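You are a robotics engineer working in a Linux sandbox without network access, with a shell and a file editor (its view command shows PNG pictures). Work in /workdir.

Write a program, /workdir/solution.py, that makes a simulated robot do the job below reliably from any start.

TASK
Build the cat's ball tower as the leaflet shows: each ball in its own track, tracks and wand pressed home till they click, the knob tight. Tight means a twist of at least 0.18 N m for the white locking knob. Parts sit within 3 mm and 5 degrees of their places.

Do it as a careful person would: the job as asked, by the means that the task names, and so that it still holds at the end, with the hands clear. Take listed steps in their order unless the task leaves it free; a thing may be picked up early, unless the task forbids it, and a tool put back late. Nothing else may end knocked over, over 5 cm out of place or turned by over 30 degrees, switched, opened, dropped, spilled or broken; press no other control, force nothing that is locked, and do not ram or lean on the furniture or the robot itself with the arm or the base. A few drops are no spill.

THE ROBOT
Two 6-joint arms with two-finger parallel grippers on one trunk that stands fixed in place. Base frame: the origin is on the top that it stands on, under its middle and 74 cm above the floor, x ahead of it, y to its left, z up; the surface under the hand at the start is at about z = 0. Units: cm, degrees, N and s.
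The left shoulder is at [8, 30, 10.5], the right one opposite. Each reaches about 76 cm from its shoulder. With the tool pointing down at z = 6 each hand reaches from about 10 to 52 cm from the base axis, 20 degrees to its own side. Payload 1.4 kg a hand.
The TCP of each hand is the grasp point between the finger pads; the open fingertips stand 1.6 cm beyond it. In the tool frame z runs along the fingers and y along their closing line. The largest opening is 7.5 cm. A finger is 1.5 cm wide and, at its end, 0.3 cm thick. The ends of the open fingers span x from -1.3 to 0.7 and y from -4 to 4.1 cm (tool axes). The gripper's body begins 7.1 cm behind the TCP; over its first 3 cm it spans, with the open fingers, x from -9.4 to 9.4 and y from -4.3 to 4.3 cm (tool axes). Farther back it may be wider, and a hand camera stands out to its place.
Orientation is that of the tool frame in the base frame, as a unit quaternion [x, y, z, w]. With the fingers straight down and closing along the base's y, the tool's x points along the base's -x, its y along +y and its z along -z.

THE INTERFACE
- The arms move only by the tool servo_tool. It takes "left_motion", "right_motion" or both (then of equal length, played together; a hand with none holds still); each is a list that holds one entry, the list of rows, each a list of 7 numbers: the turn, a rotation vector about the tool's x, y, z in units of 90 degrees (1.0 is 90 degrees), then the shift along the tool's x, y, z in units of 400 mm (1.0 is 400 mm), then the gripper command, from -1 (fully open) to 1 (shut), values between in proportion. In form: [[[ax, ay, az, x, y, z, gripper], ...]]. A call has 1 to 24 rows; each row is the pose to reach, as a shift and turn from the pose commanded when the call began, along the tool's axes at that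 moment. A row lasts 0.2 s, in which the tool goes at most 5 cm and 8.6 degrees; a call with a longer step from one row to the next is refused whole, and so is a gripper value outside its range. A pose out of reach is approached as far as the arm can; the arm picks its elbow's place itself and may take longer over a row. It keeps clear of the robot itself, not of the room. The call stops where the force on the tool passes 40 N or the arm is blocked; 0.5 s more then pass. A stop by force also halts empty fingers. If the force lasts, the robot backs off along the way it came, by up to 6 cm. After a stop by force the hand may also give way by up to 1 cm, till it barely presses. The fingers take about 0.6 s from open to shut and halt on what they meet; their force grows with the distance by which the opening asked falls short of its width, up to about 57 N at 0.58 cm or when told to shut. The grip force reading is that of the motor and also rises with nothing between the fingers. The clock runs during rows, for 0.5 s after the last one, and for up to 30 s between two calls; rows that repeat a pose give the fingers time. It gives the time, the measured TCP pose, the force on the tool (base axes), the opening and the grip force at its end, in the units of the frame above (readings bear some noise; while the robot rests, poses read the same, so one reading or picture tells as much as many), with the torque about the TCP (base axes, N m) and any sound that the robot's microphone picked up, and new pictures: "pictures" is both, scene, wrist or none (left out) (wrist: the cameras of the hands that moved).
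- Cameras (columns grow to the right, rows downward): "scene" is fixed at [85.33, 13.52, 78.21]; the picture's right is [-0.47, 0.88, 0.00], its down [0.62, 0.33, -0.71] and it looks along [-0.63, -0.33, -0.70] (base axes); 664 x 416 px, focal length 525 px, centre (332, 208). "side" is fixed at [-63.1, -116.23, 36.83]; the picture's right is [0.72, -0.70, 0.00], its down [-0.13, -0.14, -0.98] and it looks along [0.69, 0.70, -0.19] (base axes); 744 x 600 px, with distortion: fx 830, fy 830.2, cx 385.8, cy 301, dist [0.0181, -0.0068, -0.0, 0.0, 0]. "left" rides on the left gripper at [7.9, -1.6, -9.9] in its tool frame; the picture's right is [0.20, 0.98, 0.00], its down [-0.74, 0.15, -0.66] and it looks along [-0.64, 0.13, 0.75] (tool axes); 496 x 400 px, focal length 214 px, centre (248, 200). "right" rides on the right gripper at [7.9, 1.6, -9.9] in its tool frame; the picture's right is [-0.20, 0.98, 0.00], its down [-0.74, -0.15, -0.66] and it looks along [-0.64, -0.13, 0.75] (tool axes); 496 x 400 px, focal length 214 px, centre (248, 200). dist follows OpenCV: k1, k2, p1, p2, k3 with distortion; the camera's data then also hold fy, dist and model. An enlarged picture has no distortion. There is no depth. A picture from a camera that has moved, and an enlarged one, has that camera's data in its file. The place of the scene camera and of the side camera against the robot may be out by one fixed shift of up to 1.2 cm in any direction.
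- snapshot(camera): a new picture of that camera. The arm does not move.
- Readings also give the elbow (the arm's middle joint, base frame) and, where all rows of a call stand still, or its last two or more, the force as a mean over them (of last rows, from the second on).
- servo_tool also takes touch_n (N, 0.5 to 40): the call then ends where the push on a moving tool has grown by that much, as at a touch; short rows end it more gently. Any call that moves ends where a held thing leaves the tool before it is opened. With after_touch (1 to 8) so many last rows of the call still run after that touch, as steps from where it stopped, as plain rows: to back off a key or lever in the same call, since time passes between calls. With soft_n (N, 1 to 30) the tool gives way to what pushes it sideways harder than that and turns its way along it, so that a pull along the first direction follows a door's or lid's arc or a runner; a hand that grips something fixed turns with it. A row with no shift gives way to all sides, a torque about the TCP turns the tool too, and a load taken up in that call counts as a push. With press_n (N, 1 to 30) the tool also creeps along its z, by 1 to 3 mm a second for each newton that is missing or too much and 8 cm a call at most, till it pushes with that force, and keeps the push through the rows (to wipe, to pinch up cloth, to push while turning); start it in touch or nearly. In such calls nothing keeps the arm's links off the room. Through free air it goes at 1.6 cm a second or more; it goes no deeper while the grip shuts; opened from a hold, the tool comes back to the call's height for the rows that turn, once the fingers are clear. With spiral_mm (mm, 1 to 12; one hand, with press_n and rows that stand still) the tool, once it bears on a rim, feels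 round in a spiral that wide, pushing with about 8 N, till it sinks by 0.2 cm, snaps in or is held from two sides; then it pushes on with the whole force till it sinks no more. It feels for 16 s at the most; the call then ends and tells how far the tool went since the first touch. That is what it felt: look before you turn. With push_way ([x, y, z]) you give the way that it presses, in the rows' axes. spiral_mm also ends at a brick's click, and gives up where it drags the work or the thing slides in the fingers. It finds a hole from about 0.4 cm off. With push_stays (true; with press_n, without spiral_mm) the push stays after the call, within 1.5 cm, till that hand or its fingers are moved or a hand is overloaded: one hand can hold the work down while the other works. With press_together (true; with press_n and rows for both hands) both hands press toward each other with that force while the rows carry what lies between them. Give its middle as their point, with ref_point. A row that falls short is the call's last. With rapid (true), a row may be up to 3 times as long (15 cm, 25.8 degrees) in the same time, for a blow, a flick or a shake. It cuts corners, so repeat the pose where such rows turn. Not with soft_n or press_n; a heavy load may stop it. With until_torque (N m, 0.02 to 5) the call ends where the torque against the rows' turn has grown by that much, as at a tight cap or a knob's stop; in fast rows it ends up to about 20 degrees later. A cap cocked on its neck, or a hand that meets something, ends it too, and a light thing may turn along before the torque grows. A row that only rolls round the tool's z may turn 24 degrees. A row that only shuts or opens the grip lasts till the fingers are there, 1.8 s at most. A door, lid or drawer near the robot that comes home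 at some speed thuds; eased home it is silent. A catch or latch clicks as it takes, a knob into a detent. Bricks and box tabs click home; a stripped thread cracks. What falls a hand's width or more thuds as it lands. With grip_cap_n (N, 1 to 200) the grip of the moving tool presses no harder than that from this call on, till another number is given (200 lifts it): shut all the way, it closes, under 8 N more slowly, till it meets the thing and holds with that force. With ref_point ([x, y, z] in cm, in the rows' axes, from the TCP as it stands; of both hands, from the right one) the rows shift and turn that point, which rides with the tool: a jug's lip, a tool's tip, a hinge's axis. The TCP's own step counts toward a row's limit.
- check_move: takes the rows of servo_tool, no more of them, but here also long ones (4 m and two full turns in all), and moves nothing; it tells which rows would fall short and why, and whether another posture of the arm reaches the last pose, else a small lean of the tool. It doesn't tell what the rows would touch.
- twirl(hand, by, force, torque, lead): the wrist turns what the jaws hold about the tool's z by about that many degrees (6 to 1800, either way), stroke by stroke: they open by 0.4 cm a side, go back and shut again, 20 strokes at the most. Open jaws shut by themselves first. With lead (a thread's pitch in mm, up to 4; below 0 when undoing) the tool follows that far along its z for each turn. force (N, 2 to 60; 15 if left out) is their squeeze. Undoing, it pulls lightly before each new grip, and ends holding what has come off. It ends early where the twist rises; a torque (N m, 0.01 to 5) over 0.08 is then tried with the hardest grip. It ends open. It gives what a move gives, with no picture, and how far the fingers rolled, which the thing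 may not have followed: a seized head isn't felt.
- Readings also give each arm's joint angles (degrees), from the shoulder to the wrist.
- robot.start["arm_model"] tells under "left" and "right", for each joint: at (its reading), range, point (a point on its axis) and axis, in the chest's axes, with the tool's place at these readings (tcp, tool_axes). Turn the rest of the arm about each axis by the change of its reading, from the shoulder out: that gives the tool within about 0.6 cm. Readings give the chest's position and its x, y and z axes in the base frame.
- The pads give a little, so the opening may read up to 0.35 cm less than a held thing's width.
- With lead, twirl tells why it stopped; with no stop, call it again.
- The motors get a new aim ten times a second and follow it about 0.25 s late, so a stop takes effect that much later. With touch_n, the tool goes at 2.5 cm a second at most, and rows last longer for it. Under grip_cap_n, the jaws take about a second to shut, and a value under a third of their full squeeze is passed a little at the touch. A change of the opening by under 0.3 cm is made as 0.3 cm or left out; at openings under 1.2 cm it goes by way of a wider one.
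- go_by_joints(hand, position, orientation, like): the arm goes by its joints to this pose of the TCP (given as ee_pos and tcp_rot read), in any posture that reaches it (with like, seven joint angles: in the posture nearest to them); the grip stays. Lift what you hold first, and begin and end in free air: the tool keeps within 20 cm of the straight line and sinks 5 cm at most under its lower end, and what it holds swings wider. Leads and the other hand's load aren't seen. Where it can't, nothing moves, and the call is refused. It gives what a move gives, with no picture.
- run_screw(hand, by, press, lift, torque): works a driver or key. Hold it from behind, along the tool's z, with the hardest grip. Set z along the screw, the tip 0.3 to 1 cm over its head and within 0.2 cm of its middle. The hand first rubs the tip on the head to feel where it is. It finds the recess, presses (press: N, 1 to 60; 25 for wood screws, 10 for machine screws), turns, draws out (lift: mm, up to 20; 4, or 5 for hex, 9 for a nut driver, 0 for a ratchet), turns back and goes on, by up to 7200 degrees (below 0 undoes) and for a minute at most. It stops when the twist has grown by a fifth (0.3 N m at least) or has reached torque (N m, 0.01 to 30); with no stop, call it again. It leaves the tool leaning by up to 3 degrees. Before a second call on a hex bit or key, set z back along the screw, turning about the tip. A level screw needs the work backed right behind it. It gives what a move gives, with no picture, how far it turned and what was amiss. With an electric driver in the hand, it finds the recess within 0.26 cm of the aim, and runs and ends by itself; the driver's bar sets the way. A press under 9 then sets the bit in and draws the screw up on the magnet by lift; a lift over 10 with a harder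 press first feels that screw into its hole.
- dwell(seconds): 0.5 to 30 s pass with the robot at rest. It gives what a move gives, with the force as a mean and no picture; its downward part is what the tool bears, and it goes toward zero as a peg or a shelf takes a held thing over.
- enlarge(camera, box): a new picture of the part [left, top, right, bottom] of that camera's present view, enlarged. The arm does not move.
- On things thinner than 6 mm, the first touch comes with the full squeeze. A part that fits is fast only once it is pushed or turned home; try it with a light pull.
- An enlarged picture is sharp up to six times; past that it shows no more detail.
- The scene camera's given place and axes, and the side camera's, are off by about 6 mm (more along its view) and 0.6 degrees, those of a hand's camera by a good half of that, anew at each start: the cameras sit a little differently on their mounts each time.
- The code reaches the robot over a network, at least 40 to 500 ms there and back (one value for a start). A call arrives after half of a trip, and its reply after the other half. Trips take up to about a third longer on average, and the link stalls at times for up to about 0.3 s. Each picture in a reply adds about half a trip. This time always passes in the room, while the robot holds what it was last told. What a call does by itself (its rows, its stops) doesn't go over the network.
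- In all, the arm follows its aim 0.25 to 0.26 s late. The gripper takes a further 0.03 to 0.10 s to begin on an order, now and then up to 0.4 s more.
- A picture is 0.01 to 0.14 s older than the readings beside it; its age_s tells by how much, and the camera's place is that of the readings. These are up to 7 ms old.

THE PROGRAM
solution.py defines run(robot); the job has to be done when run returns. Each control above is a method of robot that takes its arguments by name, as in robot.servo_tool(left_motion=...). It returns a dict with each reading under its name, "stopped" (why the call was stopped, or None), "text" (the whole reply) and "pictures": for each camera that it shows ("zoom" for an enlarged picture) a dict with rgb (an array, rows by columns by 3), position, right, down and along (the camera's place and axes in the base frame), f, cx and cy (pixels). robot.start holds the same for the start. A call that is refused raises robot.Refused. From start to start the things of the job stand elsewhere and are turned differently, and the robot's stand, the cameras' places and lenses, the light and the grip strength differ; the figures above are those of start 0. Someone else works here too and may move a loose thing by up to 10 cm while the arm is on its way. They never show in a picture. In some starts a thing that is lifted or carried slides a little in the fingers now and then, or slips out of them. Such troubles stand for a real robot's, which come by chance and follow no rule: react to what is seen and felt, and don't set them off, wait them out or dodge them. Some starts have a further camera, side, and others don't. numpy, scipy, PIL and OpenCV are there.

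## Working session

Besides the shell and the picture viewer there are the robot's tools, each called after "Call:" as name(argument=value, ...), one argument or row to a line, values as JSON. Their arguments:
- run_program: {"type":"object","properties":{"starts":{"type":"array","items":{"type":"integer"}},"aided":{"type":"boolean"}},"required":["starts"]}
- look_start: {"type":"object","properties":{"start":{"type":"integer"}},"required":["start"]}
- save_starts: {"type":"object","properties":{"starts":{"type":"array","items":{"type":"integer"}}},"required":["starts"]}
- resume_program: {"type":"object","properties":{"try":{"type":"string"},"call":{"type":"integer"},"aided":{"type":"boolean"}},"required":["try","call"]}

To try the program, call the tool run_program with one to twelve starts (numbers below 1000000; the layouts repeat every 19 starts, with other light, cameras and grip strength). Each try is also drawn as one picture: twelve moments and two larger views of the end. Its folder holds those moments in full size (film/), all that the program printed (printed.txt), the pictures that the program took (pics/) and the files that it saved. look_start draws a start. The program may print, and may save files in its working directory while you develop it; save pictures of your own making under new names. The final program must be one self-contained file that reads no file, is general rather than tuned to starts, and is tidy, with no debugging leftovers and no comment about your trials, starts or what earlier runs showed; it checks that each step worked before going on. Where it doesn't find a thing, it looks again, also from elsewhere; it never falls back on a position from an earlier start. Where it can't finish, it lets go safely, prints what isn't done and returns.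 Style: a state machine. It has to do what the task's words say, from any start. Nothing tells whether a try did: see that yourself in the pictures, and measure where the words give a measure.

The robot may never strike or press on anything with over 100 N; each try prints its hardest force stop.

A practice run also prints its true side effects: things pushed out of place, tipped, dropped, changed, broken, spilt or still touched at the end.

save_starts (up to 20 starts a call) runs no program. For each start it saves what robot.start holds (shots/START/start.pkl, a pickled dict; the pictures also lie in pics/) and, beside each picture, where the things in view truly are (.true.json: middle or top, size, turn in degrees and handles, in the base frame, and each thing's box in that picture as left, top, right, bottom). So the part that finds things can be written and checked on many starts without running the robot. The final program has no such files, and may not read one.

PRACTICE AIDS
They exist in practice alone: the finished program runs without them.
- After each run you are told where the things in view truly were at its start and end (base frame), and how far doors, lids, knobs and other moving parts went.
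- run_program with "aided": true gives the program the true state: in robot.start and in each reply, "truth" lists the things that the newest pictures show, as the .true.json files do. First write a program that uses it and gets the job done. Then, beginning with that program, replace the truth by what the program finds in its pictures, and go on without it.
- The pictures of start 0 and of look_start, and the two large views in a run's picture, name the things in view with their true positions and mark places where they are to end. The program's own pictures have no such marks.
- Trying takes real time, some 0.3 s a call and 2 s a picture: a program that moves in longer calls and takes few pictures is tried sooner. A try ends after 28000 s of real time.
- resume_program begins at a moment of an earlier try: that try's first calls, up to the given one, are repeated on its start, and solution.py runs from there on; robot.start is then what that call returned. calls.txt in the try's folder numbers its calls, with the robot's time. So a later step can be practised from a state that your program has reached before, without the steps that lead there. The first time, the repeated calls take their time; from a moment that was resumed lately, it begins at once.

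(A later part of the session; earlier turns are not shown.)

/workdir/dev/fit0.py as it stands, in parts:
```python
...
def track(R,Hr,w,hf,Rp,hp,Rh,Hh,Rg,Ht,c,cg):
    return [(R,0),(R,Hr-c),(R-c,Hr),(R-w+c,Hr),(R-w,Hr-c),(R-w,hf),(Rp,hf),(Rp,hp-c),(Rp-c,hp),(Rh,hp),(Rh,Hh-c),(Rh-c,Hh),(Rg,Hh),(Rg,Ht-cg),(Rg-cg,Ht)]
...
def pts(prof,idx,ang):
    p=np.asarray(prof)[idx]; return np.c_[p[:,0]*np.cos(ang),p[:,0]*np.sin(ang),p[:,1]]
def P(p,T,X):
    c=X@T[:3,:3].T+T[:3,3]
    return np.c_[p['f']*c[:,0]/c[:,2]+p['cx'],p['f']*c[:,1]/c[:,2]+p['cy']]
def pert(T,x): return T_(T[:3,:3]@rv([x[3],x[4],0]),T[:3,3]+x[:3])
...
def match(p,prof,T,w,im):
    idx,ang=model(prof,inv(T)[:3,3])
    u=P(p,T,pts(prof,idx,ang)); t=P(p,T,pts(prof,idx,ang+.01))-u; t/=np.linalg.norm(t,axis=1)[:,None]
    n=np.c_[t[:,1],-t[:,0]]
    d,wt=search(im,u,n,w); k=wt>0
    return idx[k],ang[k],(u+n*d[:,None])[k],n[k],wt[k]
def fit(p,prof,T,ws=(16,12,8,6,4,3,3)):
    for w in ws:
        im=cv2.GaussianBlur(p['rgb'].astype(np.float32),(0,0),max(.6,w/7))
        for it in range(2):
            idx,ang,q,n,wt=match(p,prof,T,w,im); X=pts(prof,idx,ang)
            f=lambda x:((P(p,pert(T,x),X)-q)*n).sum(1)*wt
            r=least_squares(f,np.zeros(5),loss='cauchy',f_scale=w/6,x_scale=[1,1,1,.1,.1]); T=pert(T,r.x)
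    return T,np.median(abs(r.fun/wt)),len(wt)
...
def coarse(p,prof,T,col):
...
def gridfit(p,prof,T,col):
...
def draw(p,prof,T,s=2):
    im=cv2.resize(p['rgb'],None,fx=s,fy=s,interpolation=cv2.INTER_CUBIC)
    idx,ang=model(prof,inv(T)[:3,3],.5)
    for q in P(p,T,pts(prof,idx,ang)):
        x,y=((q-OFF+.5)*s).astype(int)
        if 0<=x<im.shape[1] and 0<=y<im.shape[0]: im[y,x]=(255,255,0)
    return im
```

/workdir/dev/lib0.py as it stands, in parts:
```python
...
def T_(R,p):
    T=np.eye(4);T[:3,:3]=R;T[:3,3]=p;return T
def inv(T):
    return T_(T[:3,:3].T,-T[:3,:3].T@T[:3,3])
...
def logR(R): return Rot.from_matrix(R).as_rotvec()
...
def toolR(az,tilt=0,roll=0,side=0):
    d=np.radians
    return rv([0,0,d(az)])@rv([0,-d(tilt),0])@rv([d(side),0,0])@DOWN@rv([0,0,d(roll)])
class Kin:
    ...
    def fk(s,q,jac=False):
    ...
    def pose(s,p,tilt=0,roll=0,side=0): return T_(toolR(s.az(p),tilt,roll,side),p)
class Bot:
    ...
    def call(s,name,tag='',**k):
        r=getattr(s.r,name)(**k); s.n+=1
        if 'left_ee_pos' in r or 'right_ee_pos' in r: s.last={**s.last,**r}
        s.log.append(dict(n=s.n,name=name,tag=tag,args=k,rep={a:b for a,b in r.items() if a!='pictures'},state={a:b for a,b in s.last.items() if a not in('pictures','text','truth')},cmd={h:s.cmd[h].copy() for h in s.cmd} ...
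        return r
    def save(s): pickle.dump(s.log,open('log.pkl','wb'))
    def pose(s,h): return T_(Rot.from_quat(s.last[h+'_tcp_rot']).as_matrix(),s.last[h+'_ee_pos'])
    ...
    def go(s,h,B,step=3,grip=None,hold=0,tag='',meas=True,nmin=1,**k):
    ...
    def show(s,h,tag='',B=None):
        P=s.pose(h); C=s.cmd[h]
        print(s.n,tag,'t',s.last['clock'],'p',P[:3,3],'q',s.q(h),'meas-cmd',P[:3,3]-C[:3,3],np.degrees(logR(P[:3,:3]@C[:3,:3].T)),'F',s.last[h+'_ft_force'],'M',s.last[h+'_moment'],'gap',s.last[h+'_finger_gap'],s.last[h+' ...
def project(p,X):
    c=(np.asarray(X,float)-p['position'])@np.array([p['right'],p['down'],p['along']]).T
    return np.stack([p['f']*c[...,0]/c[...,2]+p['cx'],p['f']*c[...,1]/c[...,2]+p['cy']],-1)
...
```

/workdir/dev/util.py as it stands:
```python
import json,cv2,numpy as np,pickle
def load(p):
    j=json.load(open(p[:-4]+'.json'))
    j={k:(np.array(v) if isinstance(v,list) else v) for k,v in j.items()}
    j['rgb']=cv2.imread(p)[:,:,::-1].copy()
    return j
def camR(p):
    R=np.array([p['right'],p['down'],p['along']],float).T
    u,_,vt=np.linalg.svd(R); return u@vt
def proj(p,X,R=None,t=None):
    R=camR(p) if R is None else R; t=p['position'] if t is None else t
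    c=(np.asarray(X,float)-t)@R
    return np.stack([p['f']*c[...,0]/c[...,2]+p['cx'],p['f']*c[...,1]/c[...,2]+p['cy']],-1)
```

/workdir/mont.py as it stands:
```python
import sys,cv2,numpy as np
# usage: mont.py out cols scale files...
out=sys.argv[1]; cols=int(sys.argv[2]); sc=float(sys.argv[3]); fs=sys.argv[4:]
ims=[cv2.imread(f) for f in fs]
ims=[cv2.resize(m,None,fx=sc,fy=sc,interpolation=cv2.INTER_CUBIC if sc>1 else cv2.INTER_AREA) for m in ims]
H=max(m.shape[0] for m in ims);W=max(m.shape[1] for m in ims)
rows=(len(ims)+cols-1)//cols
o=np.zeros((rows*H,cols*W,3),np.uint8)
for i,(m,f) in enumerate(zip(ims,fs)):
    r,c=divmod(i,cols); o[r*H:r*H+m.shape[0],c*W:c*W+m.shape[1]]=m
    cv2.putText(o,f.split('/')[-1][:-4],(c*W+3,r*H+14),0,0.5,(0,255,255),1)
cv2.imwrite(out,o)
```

View /tmp/a.png

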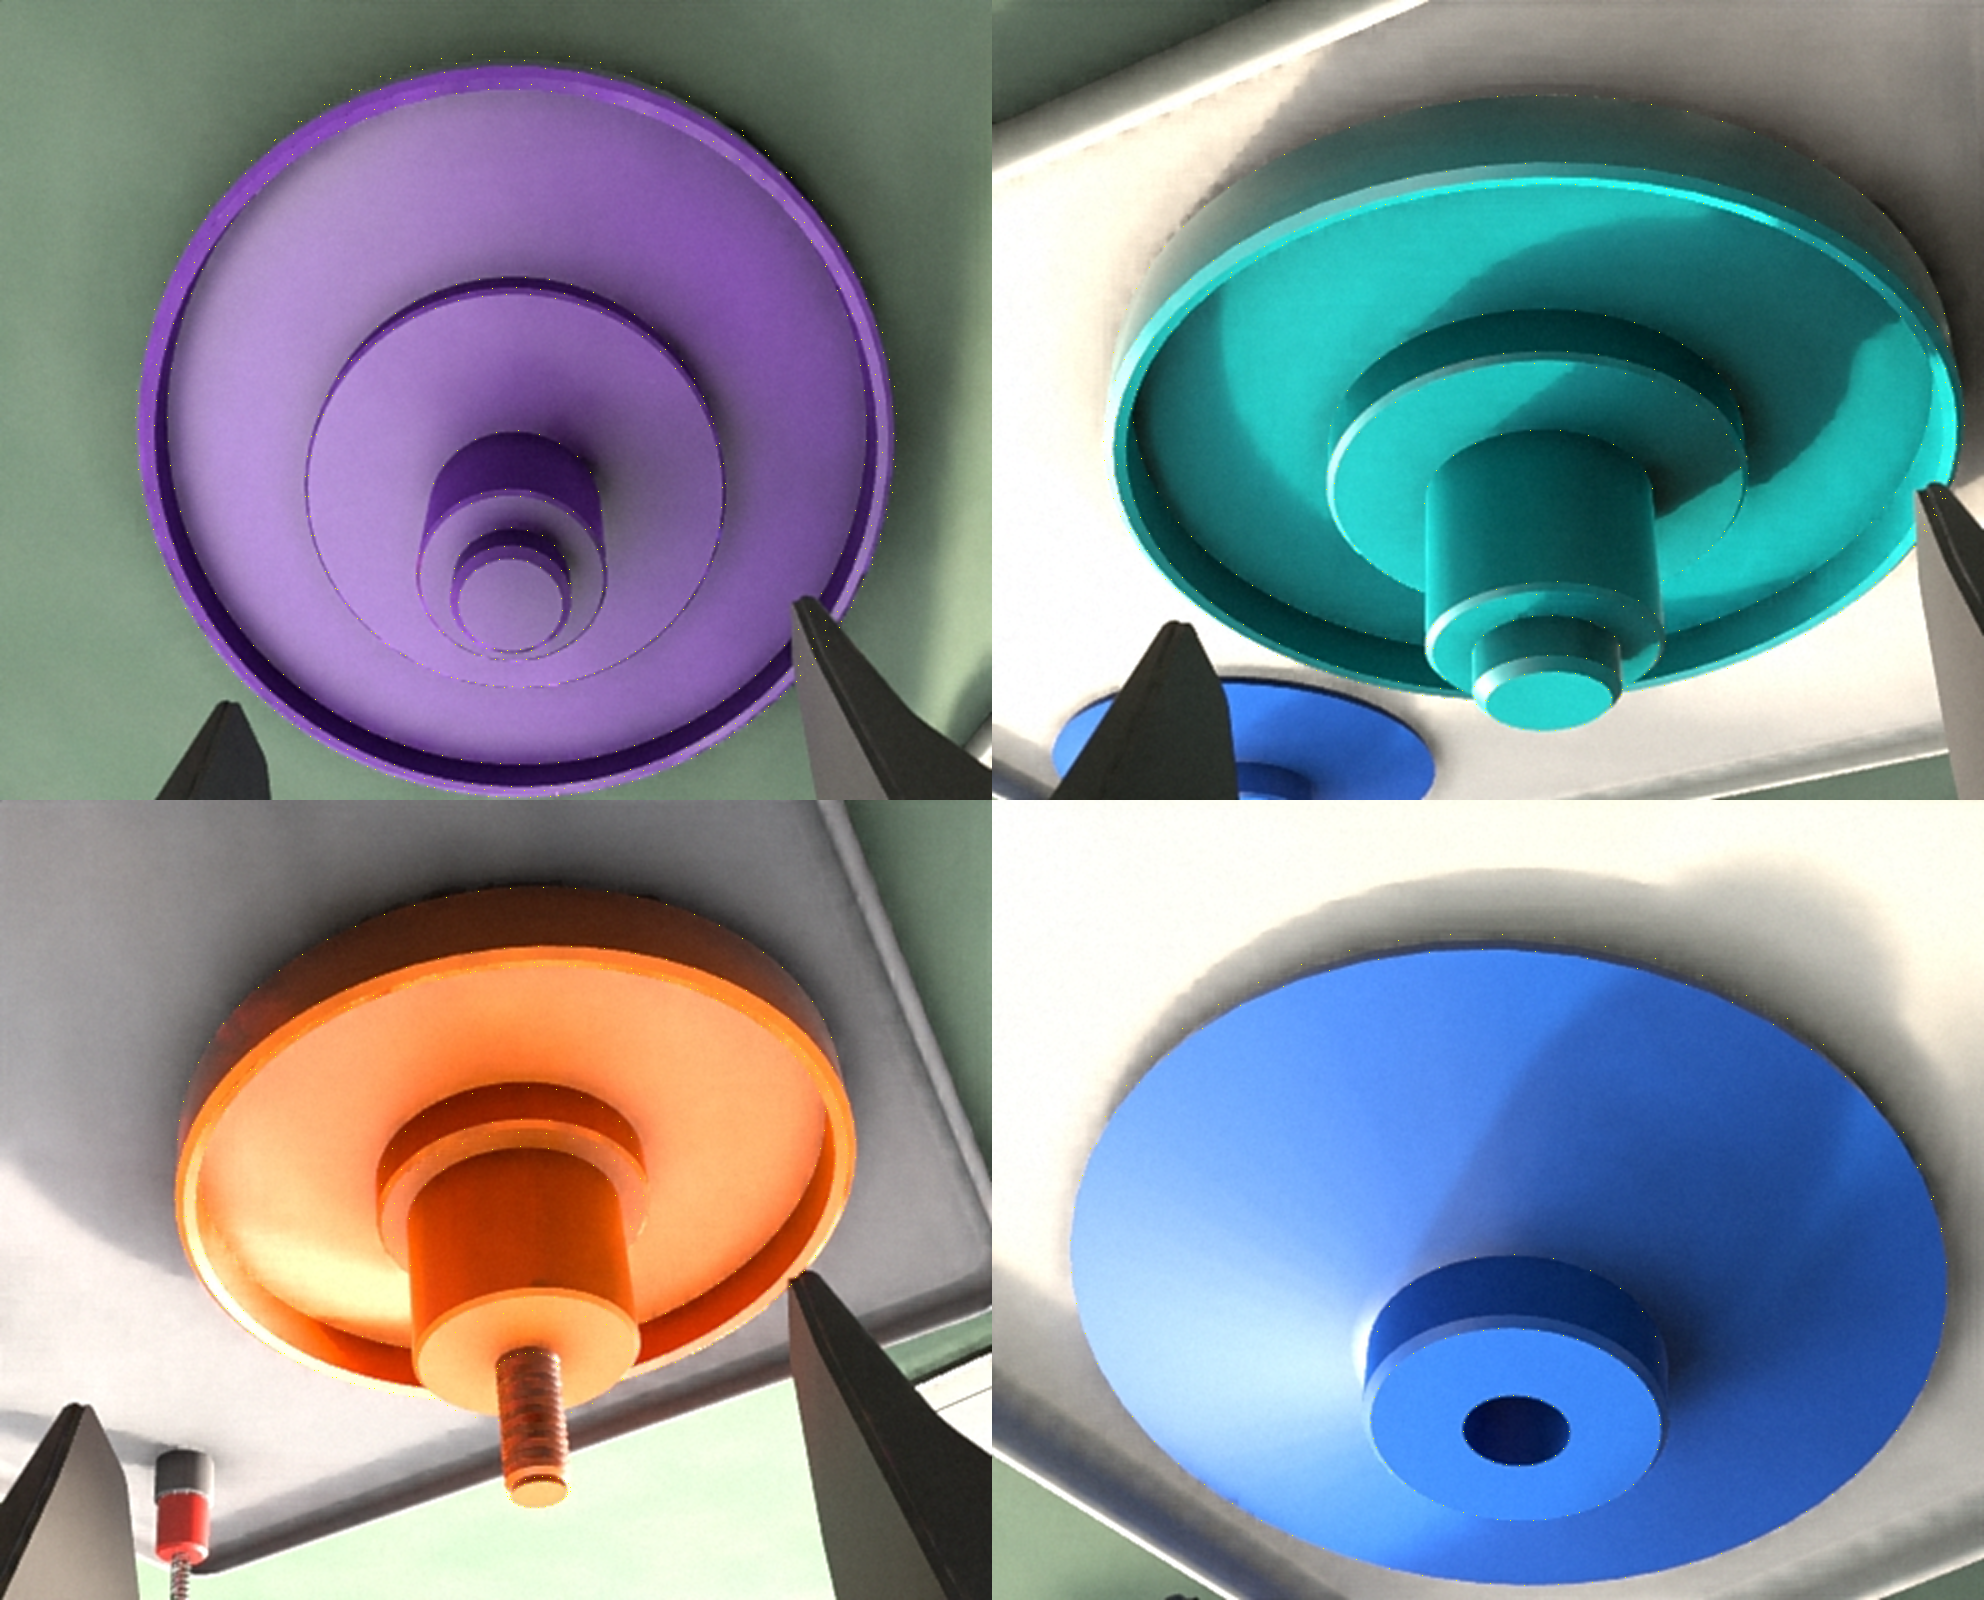

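```bash
cd /workdir/dev; cat > ba1.py <<'EOF'
import fit0
from fit0 import *
import glob,sys
from scipy.sparse import lil_matrix
PRIM=[True]
_model=fit0.model
def model2(prof,C,step=.35):
    idx,ang=_model(prof,C,step)
    if not PRIM[0]: return idx,ang
    pr=np.array(prof); keep=np.ones(len(idx),bool); X=pts(pr,idx,ang); v=C-X
    vr=v[:,0]*np.cos(ang)+v[:,1]*np.sin(ang)
    for i in range(len(pr)):
        for j in(i-1,i+1):
            if 0<=j<len(pr):
                d=pr[i]-pr[j]
                if d[1]>.02 and abs(abs(d[0])-d[1])<1e-3:
                    keep&=~((idx==i)&(-np.sign(d[0])*vr+v[:,2]>0))
    return idx[keep],ang[keep]
fit0.model=model2
G={'purple':(track,[8.85,1.8,.3,.6,4.95,1.55,2.05,4.9,1.25,5.9,.1,.2],0),
'teal':(track,[7.65,1.55,.3,.3,3.8,1.3,2.05,4.6,1.25,5.6,.1,.2],.4),
'orange':(track,[6.45,1.55,.3,.3,2.55,1.3,2.05,4.6,.5,7.4,.1,.1],.4),
'blue':(cover,[5.2,.25,1.75,.8,1.8,.1,.63],.4)}
old=pickle.load(open('views.pkl','rb'))
views={k:[] for k in G}
for col in G:
    for v in old[col]:
        if col=='purple' and v['run']=='004_start18' and v['l']['n']<20: continue
        v['p']=load(v['f']); v['T']=gridfit(v['p'],G[col][0](*G[col][1]),v['T'],col); views[col].append(v)
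for col,f,c in[('teal','004_start18/pics/114',(21.1,3.9)),('blue','004_start18/pics/115',(35.5,10.8)),('orange','004_start18/pics/116',(34.1,-49.2)),('purple','004_start18/pics/119',(21.3,-23.2)),
  ('purple','002_start18/pics/006',(29.8,-23.1)),('teal','002_start18/pics/010',(21.1,3.9)),('orange','002_start18/pics/007',(34.1,-49.2))]:
    p=load(f'../runs/{f}_zoom.png'); T0=inv(T_(camR(p),p['position']))@T_(np.eye(3),[*c,G[col][2]]); pr=G[col][0](*G[col][1])
    T,_,_=fit(p,pr,coarse(p,pr,T0,col),(12,10,7,5,4))
    views[col].append(dict(p=p,T=T,T0=T0,run=f,l=None))
for col,(fn,g,z0) in G.items():
    V=views[col]; g=np.array(g,float)
    for prim,w in[(1,7),(1,6),(1,5),(1,4),(0,3),(0,2.5),(0,2.5),(0,2.5)]:
        PRIM[0]=prim
        M=[match(v['p'],fn(*g),v['T'],w,cv2.GaussianBlur(v['p']['rgb'].astype(np.float32),(0,0),.6)) for v in V]
        free=[i for i in range(1,len(g)) if not(prim and (i>=10 if fn is track else i==5))]; ng=len(free)
        def f(x):
            gg=g.copy(); gg[free]+=x[:ng]; pr=fn(*gg)
            return np.concatenate([((P(v['p'],pert(v['T'],x[ng+5*i:ng+5*i+5]),pts(pr,m[0],m[1]))-m[2])*m[3]).sum(1)*m[4] for i,(v,m) in enumerate(zip(V,M))])
        r=least_squares(f,np.zeros(ng+5*len(V)),loss='cauchy',f_scale=w/5,max_nfev=6,x_scale='jac')
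        g[free]+=r.x[:ng]
        for i,v in enumerate(V): v['T']=pert(v['T'],r.x[ng+5*i:ng+5*i+5])
        if w in(4,2.5): print(col,g.round(3).tolist(),np.median(abs(r.fun)))
    for v in V:
        v['im']=draw(v['p'],fn(*g),v['T'])
        Rc=camR(v['p']); print(v['run'],v['l'] and v['l']['n'],'dpos',Rc@(v['T'][:3,3]-v['T0'][:3,3]),'axis',np.degrees(Rc@v['T'][:3,2])[:2])
EOF
time python3 ba1.py
```

```text
purple [8.85, 1.832, 0.351, 0.641, 4.974, 1.717, 2.1, 4.874, 1.286, 5.863, 0.1, 0.2] 0.2400136431715223
purple [8.85, 1.868, 0.359, 0.654, 4.973, 1.763, 2.114, 4.859, 1.29, 5.829, 0.132, 0.194] 0.2625261023887756
purple [8.85, 1.863, 0.361, 0.641, 4.97, 1.76, 2.113, 4.854, 1.291, 5.811, 0.144, 0.194] 0.23826355885544664
purple [8.85, 1.851, 0.363, 0.624, 4.969, 1.75, 2.11, 4.845, 1.291, 5.792, 0.152, 0.195] 0.232242437078846
004_start18 20 dpos [-0.29  0.31  0.12] axis [ 0.38 -1.58]
004_start18 23 dpos [-0.93  0.15  0.06] axis [ 1.24 -1.19]
004_start18 26 dpos [-0.12  0.52  0.52] axis [-0.16 -1.71]
004_start18 29 dpos [-0.61  0.39  0.21] axis [ 0.68 -1.52]
004_start18 32 dpos [-0.56  0.41  0.22] axis [ 0.69 -1.53]
004_start18 35 dpos [-0.26  0.53  0.09] axis [ 1.64 -2.09]
004_start18 38 dpos [-0.55  0.26  0.29] axis [ 0.67 -1.43]
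004_start18 41 dpos [-0.48  0.45  0.23] axis [ 0.5  -1.59]
004_start37 5 dpos [-0.51  0.08  0.39] axis [ 0.69 -1.36]
004_start37 8 dpos [-0.42  0.01  0.36] axis [ 0.57 -1.42]
004_start37 11 dpos [-0.59  0.27  0.55] axis [ 0.54 -1.38]
004_start37 14 dpos [-0.23  0.01  0.31] axis [ 0.88 -1.42]
004_start37 17 dpos [-0.4   0.    0.29] axis [ 0.59 -1.62]
004_start37 20 dpos [-0.41 -0.02  0.22] axis [ 0.68 -1.67]
004_start37 23 dpos [-0.9  -0.09  0.22] axis [ 1.18 -1.18]
004_start37 26 dpos [-0.16  0.05  0.71] axis [ 0.13 -1.52]
004_start37 29 dpos [-0.6  -0.03  0.36] axis [ 0.86 -1.34]
004_start37 32 dpos [-0.51 -0.04  0.4 ] axis [ 0.75 -1.41]
004_start37 35 dpos [-0.42  0.19  0.34] axis [ 0.54 -1.64]
004_start37 38 dpos [-0.52 -0.2   0.44] axis [ 0.8  -1.23]
004_start37 41 dpos [-0.45  0.05  0.41] axis [ 0.58 -1.47]
004_start18/pics/119 None dpos [ 0.32  0.04 -0.04] axis [-0.18 -0.05]
002_start18/pics/006 None dpos [ 1.57 -1.53  0.16] axis [-0.83  0.2 ]
teal [7.65, 1.525, 0.345, 0.345, 3.883, 1.342, 2.106, 4.547, 1.293, 5.538, 0.1, 0.2] 0.20400972015619484
teal [7.65, 1.525, 0.343, 0.317, 3.889, 1.321, 2.112, 4.53, 1.295, 5.505, 0.121, 0.199] 0.24519057072996717
teal [7.65, 1.501, 0.345, 0.292, 3.887, 1.297, 2.111, 4.506, 1.295, 5.478, 0.123, 0.199] 0.24088785248804784
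teal [7.65, 1.476, 0.346, 0.267, 3.887, 1.271, 2.111, 4.479, 1.294, 5.451, 0.123, 0.199] 0.23788725628500149
004_start18 44 dpos [-0.62  0.08  0.3 ] axis [ 1.78 -1.27]
004_start18 47 dpos [-0.44 -0.15  0.32] axis [ 1.86 -1.11]
004_start18 50 dpos [-0.56  0.15  0.3 ] axis [ 1.75 -1.31]
004_start37 44 dpos [-0.43 -0.13  0.56] axis [ 1.91 -1.19]
004_start37 47 dpos [-0.31 -0.27  0.61] axis [ 1.88 -1.07]
004_start37 50 dpos [-0.41 -0.13  0.51] axis [ 2.   -1.27]
004_start18/pics/114 None dpos [ 0.2   0.21 -0.02] axis [-0.15 -0.15]
002_start18/pics/010 None dpos [ 1.86 -1.63 -0.2 ] axis [-0.82  0.2 ]
orange [6.45, 1.517, 0.359, 0.335, 2.673, 1.323, 2.094, 4.515, 0.504, 7.405, 0.1, 0.1] 0.20108717393165332
orange [6.45, 1.523, 0.357, 0.306, 2.679, 1.313, 2.105, 4.508, 0.504, 7.291, 0.128, 0.003] 0.29789526683824
orange [6.45, 1.498, 0.356, 0.275, 2.678, 1.288, 2.105, 4.487, 0.504, 7.263, 0.132, 0.001] 0.2881193430482969
orange [6.45, 1.473, 0.357, 0.249, 2.677, 1.262, 2.104, 4.462, 0.504, 7.237, 0.133, 0.001] 0.2777417920065976
004_start18 65 dpos [0.09 0.08 0.32] axis [-1.22 -0.84]
004_start18 68 dpos [-0.07  0.07  0.28] axis [-1.   -0.91]
004_start18 71 dpos [0.16 0.05 0.25] axis [-1.18 -0.83]
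004_start37 65 dpos [-0.15 -0.05  0.59] axis [-1.01 -0.82]
004_start37 68 dpos [-0.28 -0.09  0.56] axis [-0.8  -0.87]
004_start37 71 dpos [-0.15 -0.07  0.48] axis [-1.04 -0.91]
004_start18/pics/116 None dpos [ 0.41  0.17 -0.03] axis [-0.11 -0.19]
002_start18/pics/007 None dpos [ 1.42 -1.56  0.36] axis [-0.83  0.29]
blue [5.2, 0.243, 1.8, 0.751, 1.746, 0.1, 0.626] 0.17351686689522045
blue [5.2, 0.241, 1.801, 0.749, 1.745, 0.103, 0.626] 0.1558366088009272
blue [5.2, 0.241, 1.801, 0.749, 1.745, 0.103, 0.626] 0.15807929840263987
blue [5.2, 0.241, 1.801, 0.749, 1.745, 0.103, 0.626] 0.1622642822071424
004_start18 54 dpos [-0.29  0.17  0.16] axis [ 1.26 -1.6 ]
004_start18 57 dpos [-0.18 -0.02  0.18] axis [ 1.31 -1.61]
004_start18 60 dpos [-0.17  0.14  0.25] axis [ 1.06 -1.52]
004_start37 54 dpos [-0.18 -0.15  0.35] axis [ 1.51 -1.57]
004_start37 57 dpos [-0.1  -0.28  0.4 ] axis [ 1.54 -1.57]
004_start37 60 dpos [-0.11 -0.2   0.37] axis [ 1.4  -1.63]
004_start18/pics/115 None dpos [ 0.08  0.44 -0.11] axis [-0.15 -0.14]
real	0m38.687s
user	0m53.263s
sys	0m0.843s
```

```bash
cd /workdir/dev; cat > ba2.py <<'EOF'
exec(open('ba1.py').read().split("G={")[0])
def track2(*g):
    p=track(*g); p[0]=(p[0][0],.1); return p
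G={'purple':(track2,[8.85,1.9,.35,.7,5.1,1.7,2.1,4.9,1.29,5.9,.12,.2],0),
'teal':(track2,[7.65,1.6,.35,.4,3.9,1.4,2.1,4.6,1.29,5.6,.12,.2],.4),
'orange':(track2,[6.45,1.6,.35,.4,2.7,1.4,2.1,4.6,.5,7.4,.12,.1],.4),
'blue':(cover,[5.2,.3,1.8,.8,1.8,.1,.625],.4)}
old=pickle.load(open('views.pkl','rb'))
for col in G:
    pr=G[col][0](*G[col][1])
    for v in old[col]:
        p=load(v['f']); PRIM[0]=1; T=gridfit(p,pr,v['T'],col); PRIM[0]=0; v['T'],e,n=fit(p,pr,T,(3,2.5))
        Rc=camR(v['p']); print(col,v['run'],v['l'] and v['l']['n'],'dpos',Rc@(v['T'][:3,3]-v['T0'][:3,3]),'axis',np.degrees(Rc@v['T'][:3,2])[:2],round(e,2),n)
pickle.dump(old,open('views2.pkl','wb'))
EOF
python3 ba2.py > /tmp/o.txt; head -14 /tmp/o.txt
cat > cal.py <<'EOF'
from util import *
from lib0 import *
V=pickle.load(open('views2.pkl','rb'))
K=Kin(pickle.load(open('../shots/18/start.pkl','rb')),'right')
def skew(v): return np.array([[0,-v[2],v[1]],[v[2],0,-v[0]],[-v[1],v[0],0]])
for run in('004_start18','004_start37'):
  for mode in(0,1):
    A=[];b=[];tags=[]
    for col in V:
        for v in V[col]:
            if v['run']!=run: continue
            st=v['l']['state']; q=np.array(st['right_joint angles'])[[0,1,3,4,5,6]]
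            T,J=K.fk(q,True); Rc=camR(v['p']); C=v['p']['position']
            X=C+Rc@v['T'][:3,3]; a=Rc@v['T'][:3,2]
            # twist about tcp -> shift of X and of axis
            M=np.zeros((5,6)); M[:3,:3]=np.eye(3); M[:3,3:]=-skew(X-T[:3,3]); M[3:,3:]=-skew(a)[:2]*180/np.pi
            Rt=T[:3,:3]; mount=np.zeros((6,6)); mount[:3,:3]=Rt; mount[3:,3:]=Rt*np.pi/180; mount[:3,3:]=-skew(T[:3,3]-C)@Rt*np.pi/180
            cols=[J*np.pi/180,mount]
            if mode:
                g=-J[2]+ (J[3:].T@np.cross(-Rt[:,2]*15,[0,0,-1])) # torque of a unit weight at the hand
                cols.append(J[:,1:5]*g[1:5]/25*np.pi/180)
            A.append(M@np.hstack(cols)); b.append(np.r_[v['O'][:3,3]-X,-np.degrees(a[:2])]); tags.append((col,v['l']['n']))
            if mode==0 and len(b)==1: print('fk-read',T[:3,3]-st['right_ee_pos'])
    A=np.array(A);b=np.array(b); n=A.shape[2]
    w=np.ones(b.shape)*[20,20,20,10,10]; pri=np.r_[[1]*6,[.3]*3,[.35]*3,[1]*4][:n]
    ww=w.copy()
    for it in range(6):
        x=np.linalg.lstsq(np.vstack([(A*ww[...,None]).reshape(-1,n),np.diag(1/pri)]),np.r_[(b*ww).ravel(),np.zeros(n)],rcond=None)[0]
        r=b-A@x; ww=w/np.sqrt(1+((r*w)**2).mean(1,keepdims=True)/2)
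    print(run,'dq',x[:6],'mount',x[6:12],'g',x[12:],'med',np.median(abs(r),0))
    if mode:
        for t,e in zip(tags,r): print('   ',t,e)
EOF
python3 cal.py
```

```text
purple 004_start18 5 dpos [-0.5   0.33  0.03] axis [ 0.48 -1.46] 0.35 715
purple 004_start18 8 dpos [-1.16  0.93 -1.11] axis [3.1  0.23] 0.65 305
purple 004_start18 11 dpos [-0.39  0.61  0.22] axis [ 0.33 -1.48] 0.31 433
purple 004_start18 14 dpos [-0.45  0.21  0.03] axis [ 0.87 -1.49] 0.28 489
purple 004_start18 17 dpos [-0.34  0.4  -0.  ] axis [ 0.39 -1.68] 0.35 400
purple 004_start18 20 dpos [-0.29  0.32  0.02] axis [ 0.34 -1.6 ] 0.35 321
purple 004_start18 23 dpos [-0.92  0.14 -0.06] axis [ 1.21 -1.16] 0.31 402
purple 004_start18 26 dpos [-0.12  0.54  0.39] axis [-0.18 -1.75] 0.35 480
purple 004_start18 29 dpos [-0.6   0.39  0.08] axis [ 0.64 -1.52] 0.3 430
purple 004_start18 32 dpos [-0.55  0.42  0.08] axis [ 0.65 -1.54] 0.26 417
purple 004_start18 35 dpos [-0.38  0.54  0.04] axis [-0.04 -1.65] 0.25 293
purple 004_start18 38 dpos [-0.56  0.26  0.17] axis [ 0.4  -1.45] 0.24 360
purple 004_start18 41 dpos [-0.48  0.45  0.1 ] axis [ 0.45 -1.59] 0.29 424
purple 004_start37 5 dpos [-0.48  0.08  0.26] axis [ 0.64 -1.35] 0.33 702
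fk-read [-0.03 -0.01  0.  ]
004_start18 dq [ 0.41  0.47  0.56 -0.89  1.34 -0.31] mount [-0.19  0.24 -0.34  0.32  0.04 -0.09] g [] med [0.07 0.07 0.03 0.15 0.21]
004_start18 dq [ 0.39 -0.26 -0.71 -0.04  1.4  -0.41] mount [-0.3   0.26  0.01  0.27  0.29 -0.11] g [0.33 0.86 1.4  0.57] med [0.06 0.08 0.03 0.12 0.1 ]
    ('purple', 5) [ 0.01 -0.02  0.02  0.01 -0.14]
    ('purple', 8) [ 0.7  -0.6   1.24 -2.57 -1.86]
    ('purple', 11) [-0.04  0.07 -0.04 -0.29  0.04]
    ('purple', 14) [0.14 0.11 0.03 0.09 0.05]
    ('purple', 17) [-0.03  0.04  0.01  0.04 -0.03]
    ('purple', 20) [ 0.07  0.05 -0.03 -0.09 -0.11]
    ('purple', 23) [ 0.18 -0.    0.01 -0.18 -0.11]
    ('purple', 26) [ 0.02  0.06 -0.06 -0.04  0.07]
    ('purple', 29) [ 0.05 -0.04 -0.01  0.04 -0.01]
    ('purple', 32) [ 0.02  0.09  0.03 -0.12 -0.05]
    ('purple', 35) [-0.1   0.08 -0.02  0.5  -0.03]
    ('purple', 38) [ 0.05  0.1   0.04  0.11 -0.03]
    ('purple', 41) [-0.01 -0.05  0.02  0.07  0.01]
    ('teal', 44) [ 0.17 -0.24 -0.09 -0.25  0.47]
    ('teal', 47) [ 0.09 -0.11 -0.08 -0.37  0.38]
    ('teal', 50) [ 0.22 -0.21 -0.13 -0.24  0.39]
    ('orange', 65) [-0.13  0.4  -0.03  0.26 -0.63]
    ('orange', 68) [-0.06  0.36  0.02 -0.02 -0.47]
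    ('orange', 71) [-0.1   0.33 -0.02 -0.12 -0.37]
    ('blue', 54) [-0.02 -0.04  0.06 -0.2   0.1 ]
    ('blue', 57) [-0.02 -0.04  0.05 -0.2   0.14]
    ('blue', 60) [ 0.04  0.01 -0.03 -0.11  0.06]
fk-read [-0.03  0.02  0.01]
004_start37 dq [ 0.51  0.39  0.44 -0.81  1.43 -0.86] mount [-0.15  0.42 -0.02  0.07 -0.01 -0.2 ] g [] med [0.08 0.1  0.04 0.12 0.13]
004_start37 dq [ 0.49 -0.24 -0.64  0.02  1.45 -1.04] mount [-0.24  0.41  0.31  0.06  0.17 -0.22] g [0.32 0.68 1.57 0.23] med [0.05 0.09 0.03 0.11 0.07]
    ('purple', 5) [ 0.04 -0.03  0.04 -0.07 -0.07]
    ('purple', 8) [-0.01 -0.07  0.06  0.07  0.  ]
    ('purple', 11) [-0.    0.03 -0.03 -0.1  -0.02]
    ('purple', 14) [ 0.06  0.05 -0.01  0.06  0.07]
    ('purple', 17) [-0.05  0.13 -0.    0.05 -0.12]
    ('purple', 20) [ 0.04  0.14  0.02 -0.14 -0.23]
    ('purple', 23) [ 0.11 -0.04  0.02 -0.19 -0.06]
    ('purple', 26) [ 0.06  0.04 -0.05  0.03 -0.  ]
    ('purple', 29) [ 0.07 -0.06 -0.03 -0.03 -0.01]
    ('purple', 32) [-0.03  0.12  0.01 -0.02 -0.  ]
    ('purple', 35) [-0.12  0.1  -0.01  0.13 -0.05]
    ('purple', 38) [ 0.07  0.13  0.05 -0.16  0.03]
    ('purple', 41) [-0.03 -0.08 -0.    0.12  0.08]
    ('teal', 44) [ 0.22 -0.23 -0.13 -0.39  0.55]
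    ('teal', 47) [ 0.24 -0.17 -0.13 -0.48  0.56]
    ('teal', 50) [ 0.28 -0.2  -0.16 -0.3   0.42]
    ('orange', 65) [-0.07  0.34 -0.08  0.03 -0.52]
    ('orange', 68) [-0.03  0.3  -0.02  0.01 -0.44]
    ('orange', 71) [-0.05  0.28 -0.05 -0.25 -0.46]
    ('blue', 54) [-0.03 -0.02  0.05 -0.2   0.06]
    ('blue', 57) [ 0.03 -0.06  0.03 -0.26  0.16]
    ('blue', 60) [ 0.08 -0.01 -0.03 -0.08  0.06]
```

```bash
cd /workdir/dev; cat > fr.py <<'EOF'
from lib0 import *
K=Kin(pickle.load(open('../shots/18/start.pkl','rb')),'right')
def ik(T,q):
    q=q.copy()
    for i in range(20):
        F,J=K.fk(q,True); q+=np.degrees(np.linalg.solve(J,np.r_[T[:3,3]-F[:3,3],logR(T[:3,:3]@F[:3,:3].T)]))
    return q
for run in('004_start18','004_start37'):
    L=pickle.load(open(f'../runs/{run}/log.pkl','rb')); qp=None
    for l in L:
        if l['name']!='servo_tool' or l['n']>90: continue
        st=l['state']; q=np.array(st['right_joint angles'])[[0,1,3,4,5,6]]
        qc=ik(l['cmd']['right'],q); _,J=K.fk(q,True)
        tau=J.T@np.r_[np.array(st['right_ft_force'])/100,st['right_moment']]
        if qp is not None and (run=='004_start18' or l['n']<30): print(l['n'],'dq',(q-qp).round(0),'cmd-q',qc-q,'tau',tau)
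        qp=q
L=pickle.load(open(f'../runs/004_start18/log.pkl','rb'));pv=None
for l in L:
    for t in l['rep'].get('truth',[]):
        if 'foot' in t['name'] and t['centre']!=pv: pv=t['centre'];print(l['n'],l['state']['clock'],l['state']['right_ee_pos'],pv)
EOF
python3 fr.py
```

```text
2 dq [ 38. -27.  26.   2.  -0.   1.] cmd-q [ 0.46 -0.76  0.89  0.66  0.6   0.81] tau [-0.32 -0.51 -1.92 -1.23  0.27 -0.17]
3 dq [66.  6. -2.  2. -0.  0.] cmd-q [ 0.12  0.67 -0.97  0.5   0.7   0.41] tau [ 0.09  0.44  1.9   1.05  0.02 -0.14]
6 dq [ 0.  0. 10. -9.  0.  0.] cmd-q [ 0.12  0.83  0.35 -1.89  0.7   0.31] tau [ 0.16 -0.39 -0.41  0.21 -0.15 -0.07]
9 dq [-7. -6. -2.  9.  0. 49.] cmd-q [-0.51 -0.97 -1.3   1.06  0.7   1.88] tau [ 0.24  0.45  0.64 -0.14 -0.07 -0.04]
12 dq [ 18.   0.  -2.   0.   0. -97.] cmd-q [ 0.84 -1.28  0.91  0.56  0.7  -1.87] tau [-0.2  -0.37 -1.81 -1.18  0.25 -0.09]
15 dq [ -8. -15.  10. -14.  -0.  47.] cmd-q [-0.58 -0.97  0.91 -0.95  0.8   1.41] tau [ 0.23 -0.19 -1.5  -1.05 -0.22 -0.05]
18 dq [ -0. -17.  18. -15.   0.   1.] cmd-q [-0.48 -0.45  1.13 -2.69  0.61  0.41] tau [ 0.37 -0.44 -1.17 -0.44 -0.3   0.03]
21 dq [ 26.  43. -37.  28.  14.   8.] cmd-q [ 0.47  0.82 -1.64  1.81  1.13  0.82] tau [-0.56  0.59  1.89  0.97  0.06 -0.11]
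24 dq [-60.  -9.   8.   2. -27. -18.] cmd-q [-0.55 -1.25  1.06  0.78 -1.84 -1.44] tau [-0.07 -0.44 -2.11 -1.31 -0.19  0.1 ]
27 dq [36. -6.  3. -0. 12.  8.] cmd-q [ 0.34 -0.64  0.59  0.35  1.4   0.91] tau [-0.01 -0.35 -1.91 -1.14  0.03 -0.15]
30 dq [ -4.   8. -14.   5.   1.   0.] cmd-q [-1.87  4.58 -7.4   3.72  0.6   0.51] tau [ 0.35  0.52  1.97  1.02 -0.29 -0.  ]
33 dq [ -0. -10.  -0.  -3.   0.   0.] cmd-q [-1.67  3.17 -4.88  0.5   0.6   0.51] tau [ 0.14 -0.31 -0.84 -0.25 -0.11 -0.06]
36 dq [-1. 22.  4. -3.  0.  0.] cmd-q [-1.86  3.69 -5.51  2.61  0.5   0.4 ] tau [ 0.49 -0.46 -0.5   0.14 -0.39  0.06]
39 dq [  1. -14.   6.  -1.  -0.   0.] cmd-q [-0.68  2.27 -4.07  1.6   0.6   0.41] tau [-0.5  -0.54 -1.7  -0.8   0.37 -0.19]
42 dq [ 50.  19. -23.  -3.   0.   2.] cmd-q [-2.94  3.7  -7.16  2.96  0.5  -1.2 ] tau [ 0.09  1.    2.55  1.76 -0.05 -0.1 ]
45 dq [ 0.  8. -0.  0.  0.  0.] cmd-q [-2.94  3.15 -6.72  3.57  0.5  -1.2 ] tau [-0.3   0.93  2.38  1.61  0.15 -0.08]
48 dq [  0. -33.  37. -28.   1.   0.] cmd-q [-3.34  1.32 -3.47  0.15 -0.4  -1.49] tau [-0.5  -0.66 -1.6  -0.84  0.26 -0.18]
51 dq [ -0.  26. -38.  23.   0.  -0.] cmd-q [-3.14  3.4  -6.96  7.26 -0.4  -1.2 ] tau [ 0.09  0.63  1.77  1.27 -0.05 -0.03]
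52 dq [-12.  10. -12. -14.   0.   0.] cmd-q [-2.99  4.8  -8.88  2.68 -0.5  -1.4 ] tau [ 0.39  1.33  2.79  2.18 -0.23  0.08]
55 dq [ 0.  8.  0. -1.  0.  0.] cmd-q [-2.99  4.14 -8.32  3.97 -0.5  -1.4 ] tau [-0.08  0.72  1.55  1.23  0.    0.01]
58 dq [  0. -29.  49. -42.   0.   0.] cmd-q [-2.99  0.39 -3.26 -0.63 -0.6  -1.6 ] tau [ 0.28 -0.76 -2.12 -1.26 -0.16  0.08]
61 dq [ -0.  21. -48.  36.  -0.  -0.] cmd-q [-2.89  5.2  -9.58  9.88 -0.4  -1.4 ] tau [ 0.4   0.91  2.27  1.79 -0.12  0.06]
62 dq [-88. -14.  17.  22.  -0.  -2.] cmd-q [-0.19  1.08 -5.06  4.24 -0.3   0.7 ] tau [ 0.14 -0.69 -2.42 -1.84 -0.09  0.11]
63 dq [-4. -0.  0.  1.  0. -0.] cmd-q [ 0.07  0.59 -4.39  4.   -0.3   0.8 ] tau [ 0.05 -0.83 -2.46 -1.74 -0.09  0.18]
66 dq [-0.  5.  0.  2.  0. -0.] cmd-q [ 0.17  2.77 -5.62  4.15 -0.3   0.9 ] tau [ 0.3   0.26  1.    0.73 -0.17  0.15]
69 dq [ -1. -33.  33. -22.  -1.  -0.] cmd-q [ 0.77  1.21 -2.8  -0.12  0.3   1.41] tau [ 0.72 -0.56 -1.43 -0.67 -0.44  0.22]
72 dq [  0.  25. -31.  18.   0.   0.] cmd-q [ 0.57  3.49 -6.69  6.2   0.1   1.2 ] tau [-0.01  0.84  1.93  1.1   0.    0.1 ]
73 dq [-21.  10. -12.   4.   0.   0.] cmd-q [ 0.3   2.35 -5.79  4.24  0.    1.2 ] tau [ 0.04  1.09  2.49  1.64 -0.12  0.14]
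76 dq [-0.  7.  5. -4.  0.  0.] cmd-q [ 0.5   1.79 -3.32  2.23 -0.1   1.2 ] tau [ 0.35 -0.8  -0.69  0.   -0.16  0.1 ]
79 dq [ -1. -32.  40. -30.  -1.  -1.] cmd-q [ 1.11 -0.39 -1.92  0.11  0.5   1.81] tau [ 0.3  -0.67 -1.69 -0.91 -0.13  0.14]
84 dq [  0.  24. -44.  30.   0.   0.] cmd-q [ 0.8   2.65 -5.89  7.74  0.4   1.5 ] tau [ 0.07  0.65  1.85  1.33 -0.1   0.09]
85 dq [ 12. -36.  35.   4.  -0.  -1.] cmd-q [ 2.85  1.46 -2.98  2.71  0.6   2.71] tau [-0.41 -0.56 -1.57 -0.73  0.32 -0.02]
88 dq [ 1.  7. 11. -8.  0.  0.] cmd-q [ 2.15  1.86 -2.61  0.54  0.5   2.71] tau [-0.2  -0.33 -0.55  0.11  0.14 -0.01]
2 dq [ 38. -26.  26.   1.   0.   2.] cmd-q [ 0.36 -1.36  1.09  0.86  0.4   0.49] tau [-0.14 -0.43 -1.89 -1.25  0.14 -0.14]
3 dq [65.  5. -2.  2. -0. -0.] cmd-q [ 0.43  0.77 -0.97  0.5   0.8   0.63] tau [-0.35  0.69  2.48  1.28  0.27 -0.18]
6 dq [ 0.  0.  9. -9.  0.  0.] cmd-q [ 0.23  0.63  1.15 -2.29  0.6   0.53] tau [-0.3  -0.33 -0.52  0.05  0.17 -0.13]
9 dq [-7. -7. -2.  9.  0. 49.] cmd-q [-0.9  -1.06 -1.01  0.96  0.5   1.49] tau [ 0.39  0.66  0.92 -0.13 -0.17 -0.07]
12 dq [ 18.  -0.  -2.   0.  -0. -97.] cmd-q [ 0.65 -0.59  0.72  0.56  0.7  -1.96] tau [-0.16 -0.5  -1.88 -1.12  0.24 -0.09]
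15 dq [ -8. -14.   9. -14.  -0.  46.] cmd-q [-0.59 -1.07  1.11 -0.95  0.77  1.81] tau [ 0.3  -0.54 -2.14 -1.18 -0.31  0.01]
18 dq [ -0. -17.  18. -16.   0.   1.] cmd-q [-0.52 -0.65  0.93 -2.29  0.53  0.69] tau [ 0.63 -0.41 -1.27 -0.56 -0.53  0.04]
21 dq [ 26.  43. -38.  29.  14.   8.] cmd-q [ 0.79  1.01 -1.32  1.79  1.33  1.15] tau [-0.26  0.63  2.05  1.08 -0.11 -0.08]
24 dq [-59.  -9.   9.   2. -27. -17.] cmd-q [-0.63 -0.54  0.35  1.   -1.24 -1.21] tau [ 0.24 -0.14 -1.57 -1.21 -0.36  0.16]
27 dq [36. -5.  2.  0. 12.  8.] cmd-q [ 0.67 -0.74  0.99  0.25  1.4   1.21] tau [-0.2  -0.27 -1.85 -1.32  0.18 -0.15]
1 3.7 [8.59, -63.56, 14.22] [29.8, -23.1, 3.0]
6 11.9 [26.21, -23.16, 10.56] [29.2, -23.1, 3.0]
7 11.9 [26.21, -23.16, 10.56] [22.8, -23.2, 3.0]
8 11.9 [26.21, -23.16, 10.56] [21.3, -23.2, 3.0]
```

```bash
cd /workdir/dev; cat > e3.py <<'EOF'
def run(robot):
    b=Bot(robot)
    for h in('left','right'):
        K=b.kin[h]; s=1 if h=='left' else -1
        b.go(h,K.pose(np.array([36,30.*s,14]),5))
        b.go(h,K.pose(np.array([24,20.*s,16]),5))
        b.call('enlarge',camera=h,box=[150,120,350,280])
    for g in(-1,.1,1):
        b.go('right',b.pose('right'),grip=g,hold=5); b.show('right')
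        b.call('enlarge',camera='right',box=[150,120,350,280])
    K=b.kin['left']
    b.go('left',T_(toolR(-90,45),[24,8,16]));b.show('left')
    for roll in(0,45,-45,-90):
        b.go('right',T_(toolR(0,0,roll),[24,-14,15]),grip=.6);b.show('right')
        p=b.call('snapshot',camera='left')['pictures']['left']
        u=project(p,b.pose('right')[:3,3]+[0,0,4]); b.call('enlarge',camera='left',box=[int(u[0]-70),int(u[1]-56),int(u[0]+70),int(u[1]+56)])
        for cam in('scene','side'):
            p=robot.start['pictures'][cam]
            u=project(p,b.pose('right')[:3,3]+[0,0,6]); s=p['f']*15/np.linalg.norm(p['position']-b.pose('right')[:3,3])
            try: b.call('enlarge',camera=cam,box=[int(u[0]-s),int(u[1]-s*.8),int(u[0]+s),int(u[1]+s*.8)])
            except Exception as e: print(e)
    b.save()
EOF
cat lib0.py e3.py > ../solution.py
```

```text
(no output)
```

Call:
run_program(
  starts=[7],
)

```text
start 7: the program ran to its end; ended at 28 s after 33 calls; force stops 0; side effects: none; picture: runs/005_start7/film.png
truly, at the start (base frame, cm): purple track foot middle [27.8, -25.6, 3.0], turned 47.0 degrees; yellow track ball middle [20.8, -55.8, 2.2], turned -88.0 degrees; pink track ball middle [21.1, -63.8, 2.2], turned -88.0 degrees; green track ball middle [20.5, -47.8, 2.2], turned -88.0 degrees; blue track cover middle [32.9, 14.7, 1.3], turned -72.0 degrees; teal track middle [23.7, 1.7, 3.2], turned -72.0 degrees; orange track middle [34.1, -50.3, 4.1], turned -88.0 degrees; white locking knob middle [30.1, -63.5, 1.7], turned -88.0 degrees; red teaser wand middle [39.6, -63.6, 5.2], turned -88.0 degrees; ball tower leaflet middle [58.5, -29.6, 13.3], turned -91.0 degrees; purple t-shirt middle [59.2, 23.8, 4.4], its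 own corners (two of the hem, then the upper outer ends) [[49.8, 23.0, 0.3], [60.2, 25.6, 0.2], [51.1, 10.9, 1.2], [52.3, 29.7, 0.1]], the middle of its top edge [70.2, 20.6, 0.5], 12% lying open; white track tray middle [27.3, 6.6, 0.6], turned -72.0 degrees; grey ball tray middle [30.3, -55.4, 0.9], turned -88.0 degrees
truly, at the end (base frame, cm): purple track foot middle [27.8, -25.6, 3.0], turned 47.0 degrees; yellow track ball middle [20.8, -55.8, 2.2], turned -88.0 degrees; pink track ball middle [21.1, -63.8, 2.2], turned -88.0 degrees; green track ball middle [20.5, -47.8, 2.2], turned -88.0 degrees; blue track cover middle [32.9, 14.7, 1.3], turned -72.0 degrees; teal track middle [23.7, 1.7, 3.2], turned -72.0 degrees; orange track middle [34.1, -50.3, 4.1], turned -88.0 degrees; white locking knob middle [30.1, -63.5, 1.7], turned -88.0 degrees; red teaser wand middle [39.6, -63.6, 5.2], turned -88.0 degrees; white track tray middle [27.3, 6.6, 0.6], turned -72.0 degrees; ball tower leaflet middle [58.5, -29.6, 13.3], turned -91.0 degrees; purple t-shirt middle [59.2, 23.8, 4.4], its own corners (two of the hem, then the upper outer ends) [[49.8, 23.0, 0.3], [60.2, 25.6, 0.2], [51.1, 10.9, 1.2], [52.3, 29.7, 0.1]], the middle of its top edge [70.2, 20.6, 0.5], 12% lying open; grey ball tray middle [30.3, -55.4, 0.9], turned -88.0 degrees
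7  t 7.6 p [ 24.93 -20.11  15.42] q [ 27.9  -8.5 105.   77.3  90.3  -0.3] meas-cmd [0.67 0.36 0.09] [ 0.81 -0.11 -1.22] F [5.1, 1.6, 2.6] M [0.12, -0.03, -0.11] gap 7.49 0.1
9  t 10.0 p [ 24.85 -20.18  15.32] q [ 28.   -8.5 105.3  77.3  90.6  -0.2] meas-cmd [ 0.59  0.29 -0.01] [ 0.59 -0.17 -1.24] F [4.4, 2.3, 2.2] M [0.07, -0.01, -0.07] gap 3.42 0.0
11  t 12.1 p [ 24.82 -20.18  15.32] q [ 28.   -8.6 105.3  77.3  90.5  -0.2] meas-cmd [ 0.56  0.29 -0.01] [ 0.59 -0.17 -1.24] F [4.9, 1.6, 3.5] M [0.05, -0.03, -0.04] gap 0.0 42.3
13  t 15.4 p [23.62  8.91 15.57] q [ 36.5 -18.7 118.3  52.3  57.3 -42.7] meas-cmd [ 0.2   0.64 -0.2 ] [1.99 1.14 2.54] F [5.4, -0.3, 2.9] M [0.14, 0.09, 0.1] gap 7.49 0.0
14  t 18.0 p [ 23.57 -14.75  14.72] q [ 35.3  -0.9 100.3  80.3  90.3  33.1] meas-cmd [ 0.22 -0.45 -0.25] [ 0.22 -0.43  1.08] F [-3.4, -4.6, -5.4] M [0.06, -0.04, 0.08] gap 1.5 0.1
19  t 20.8 p [ 24.21 -13.28  15.21] q [ 32.8  -4.  102.2  81.5  90.3  76.7] meas-cmd [ 0.41  0.28 -0.04] [ 0.04 -0.85  2.18] F [4.5, 4.3, 2.9] M [0.03, -0.1, 0.11] gap 1.5 0.0
24  t 25.1 p [ 23.58 -14.59  14.95] q [41.1  1.8 97.3 81.3 90.1  0.8] meas-cmd [ 0.02 -0.32 -0.09] [-0.33 -0.61 -2.58] F [-1.4, -3.9, -2.6] M [-0.03, -0.09, -0.09] gap 1.5 0.1
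29  t 27.9 p [ 24.45 -13.46  15.04] q [ 48.6   1.8  97.   81.4  90.  -41.6] meas-cmd [ 0.5   0.2  -0.05] [-0.41 -0.53 -2.42] F [5.6, 3.7, 2.2] M [0.01, -0.1, -0.08] gap 1.5 0.0
```

```bash
cd /workdir; python3 mont.py /tmp/a.png 4 .75 $(ls runs/005_start7/pics/*zoom.png); python3 - <<'EOF'
import cv2,numpy as np
ims=[]
for h in('left','right'):
  for i in range(0,16):
    m=cv2.imread(f'/workdir/shots/{i}/pics/000_{h}.png')[140:230,160:340]
    m=cv2.resize(m,None,fx=1.35,fy=1.35,interpolation=cv2.INTER_CUBIC); ims.append(m)
cv2.imwrite('/tmp/b.png',np.vstack([np.hstack(ims[r*8:r*8+8]) for r in range(4)]))
EOF
```

```text
(no output)
```

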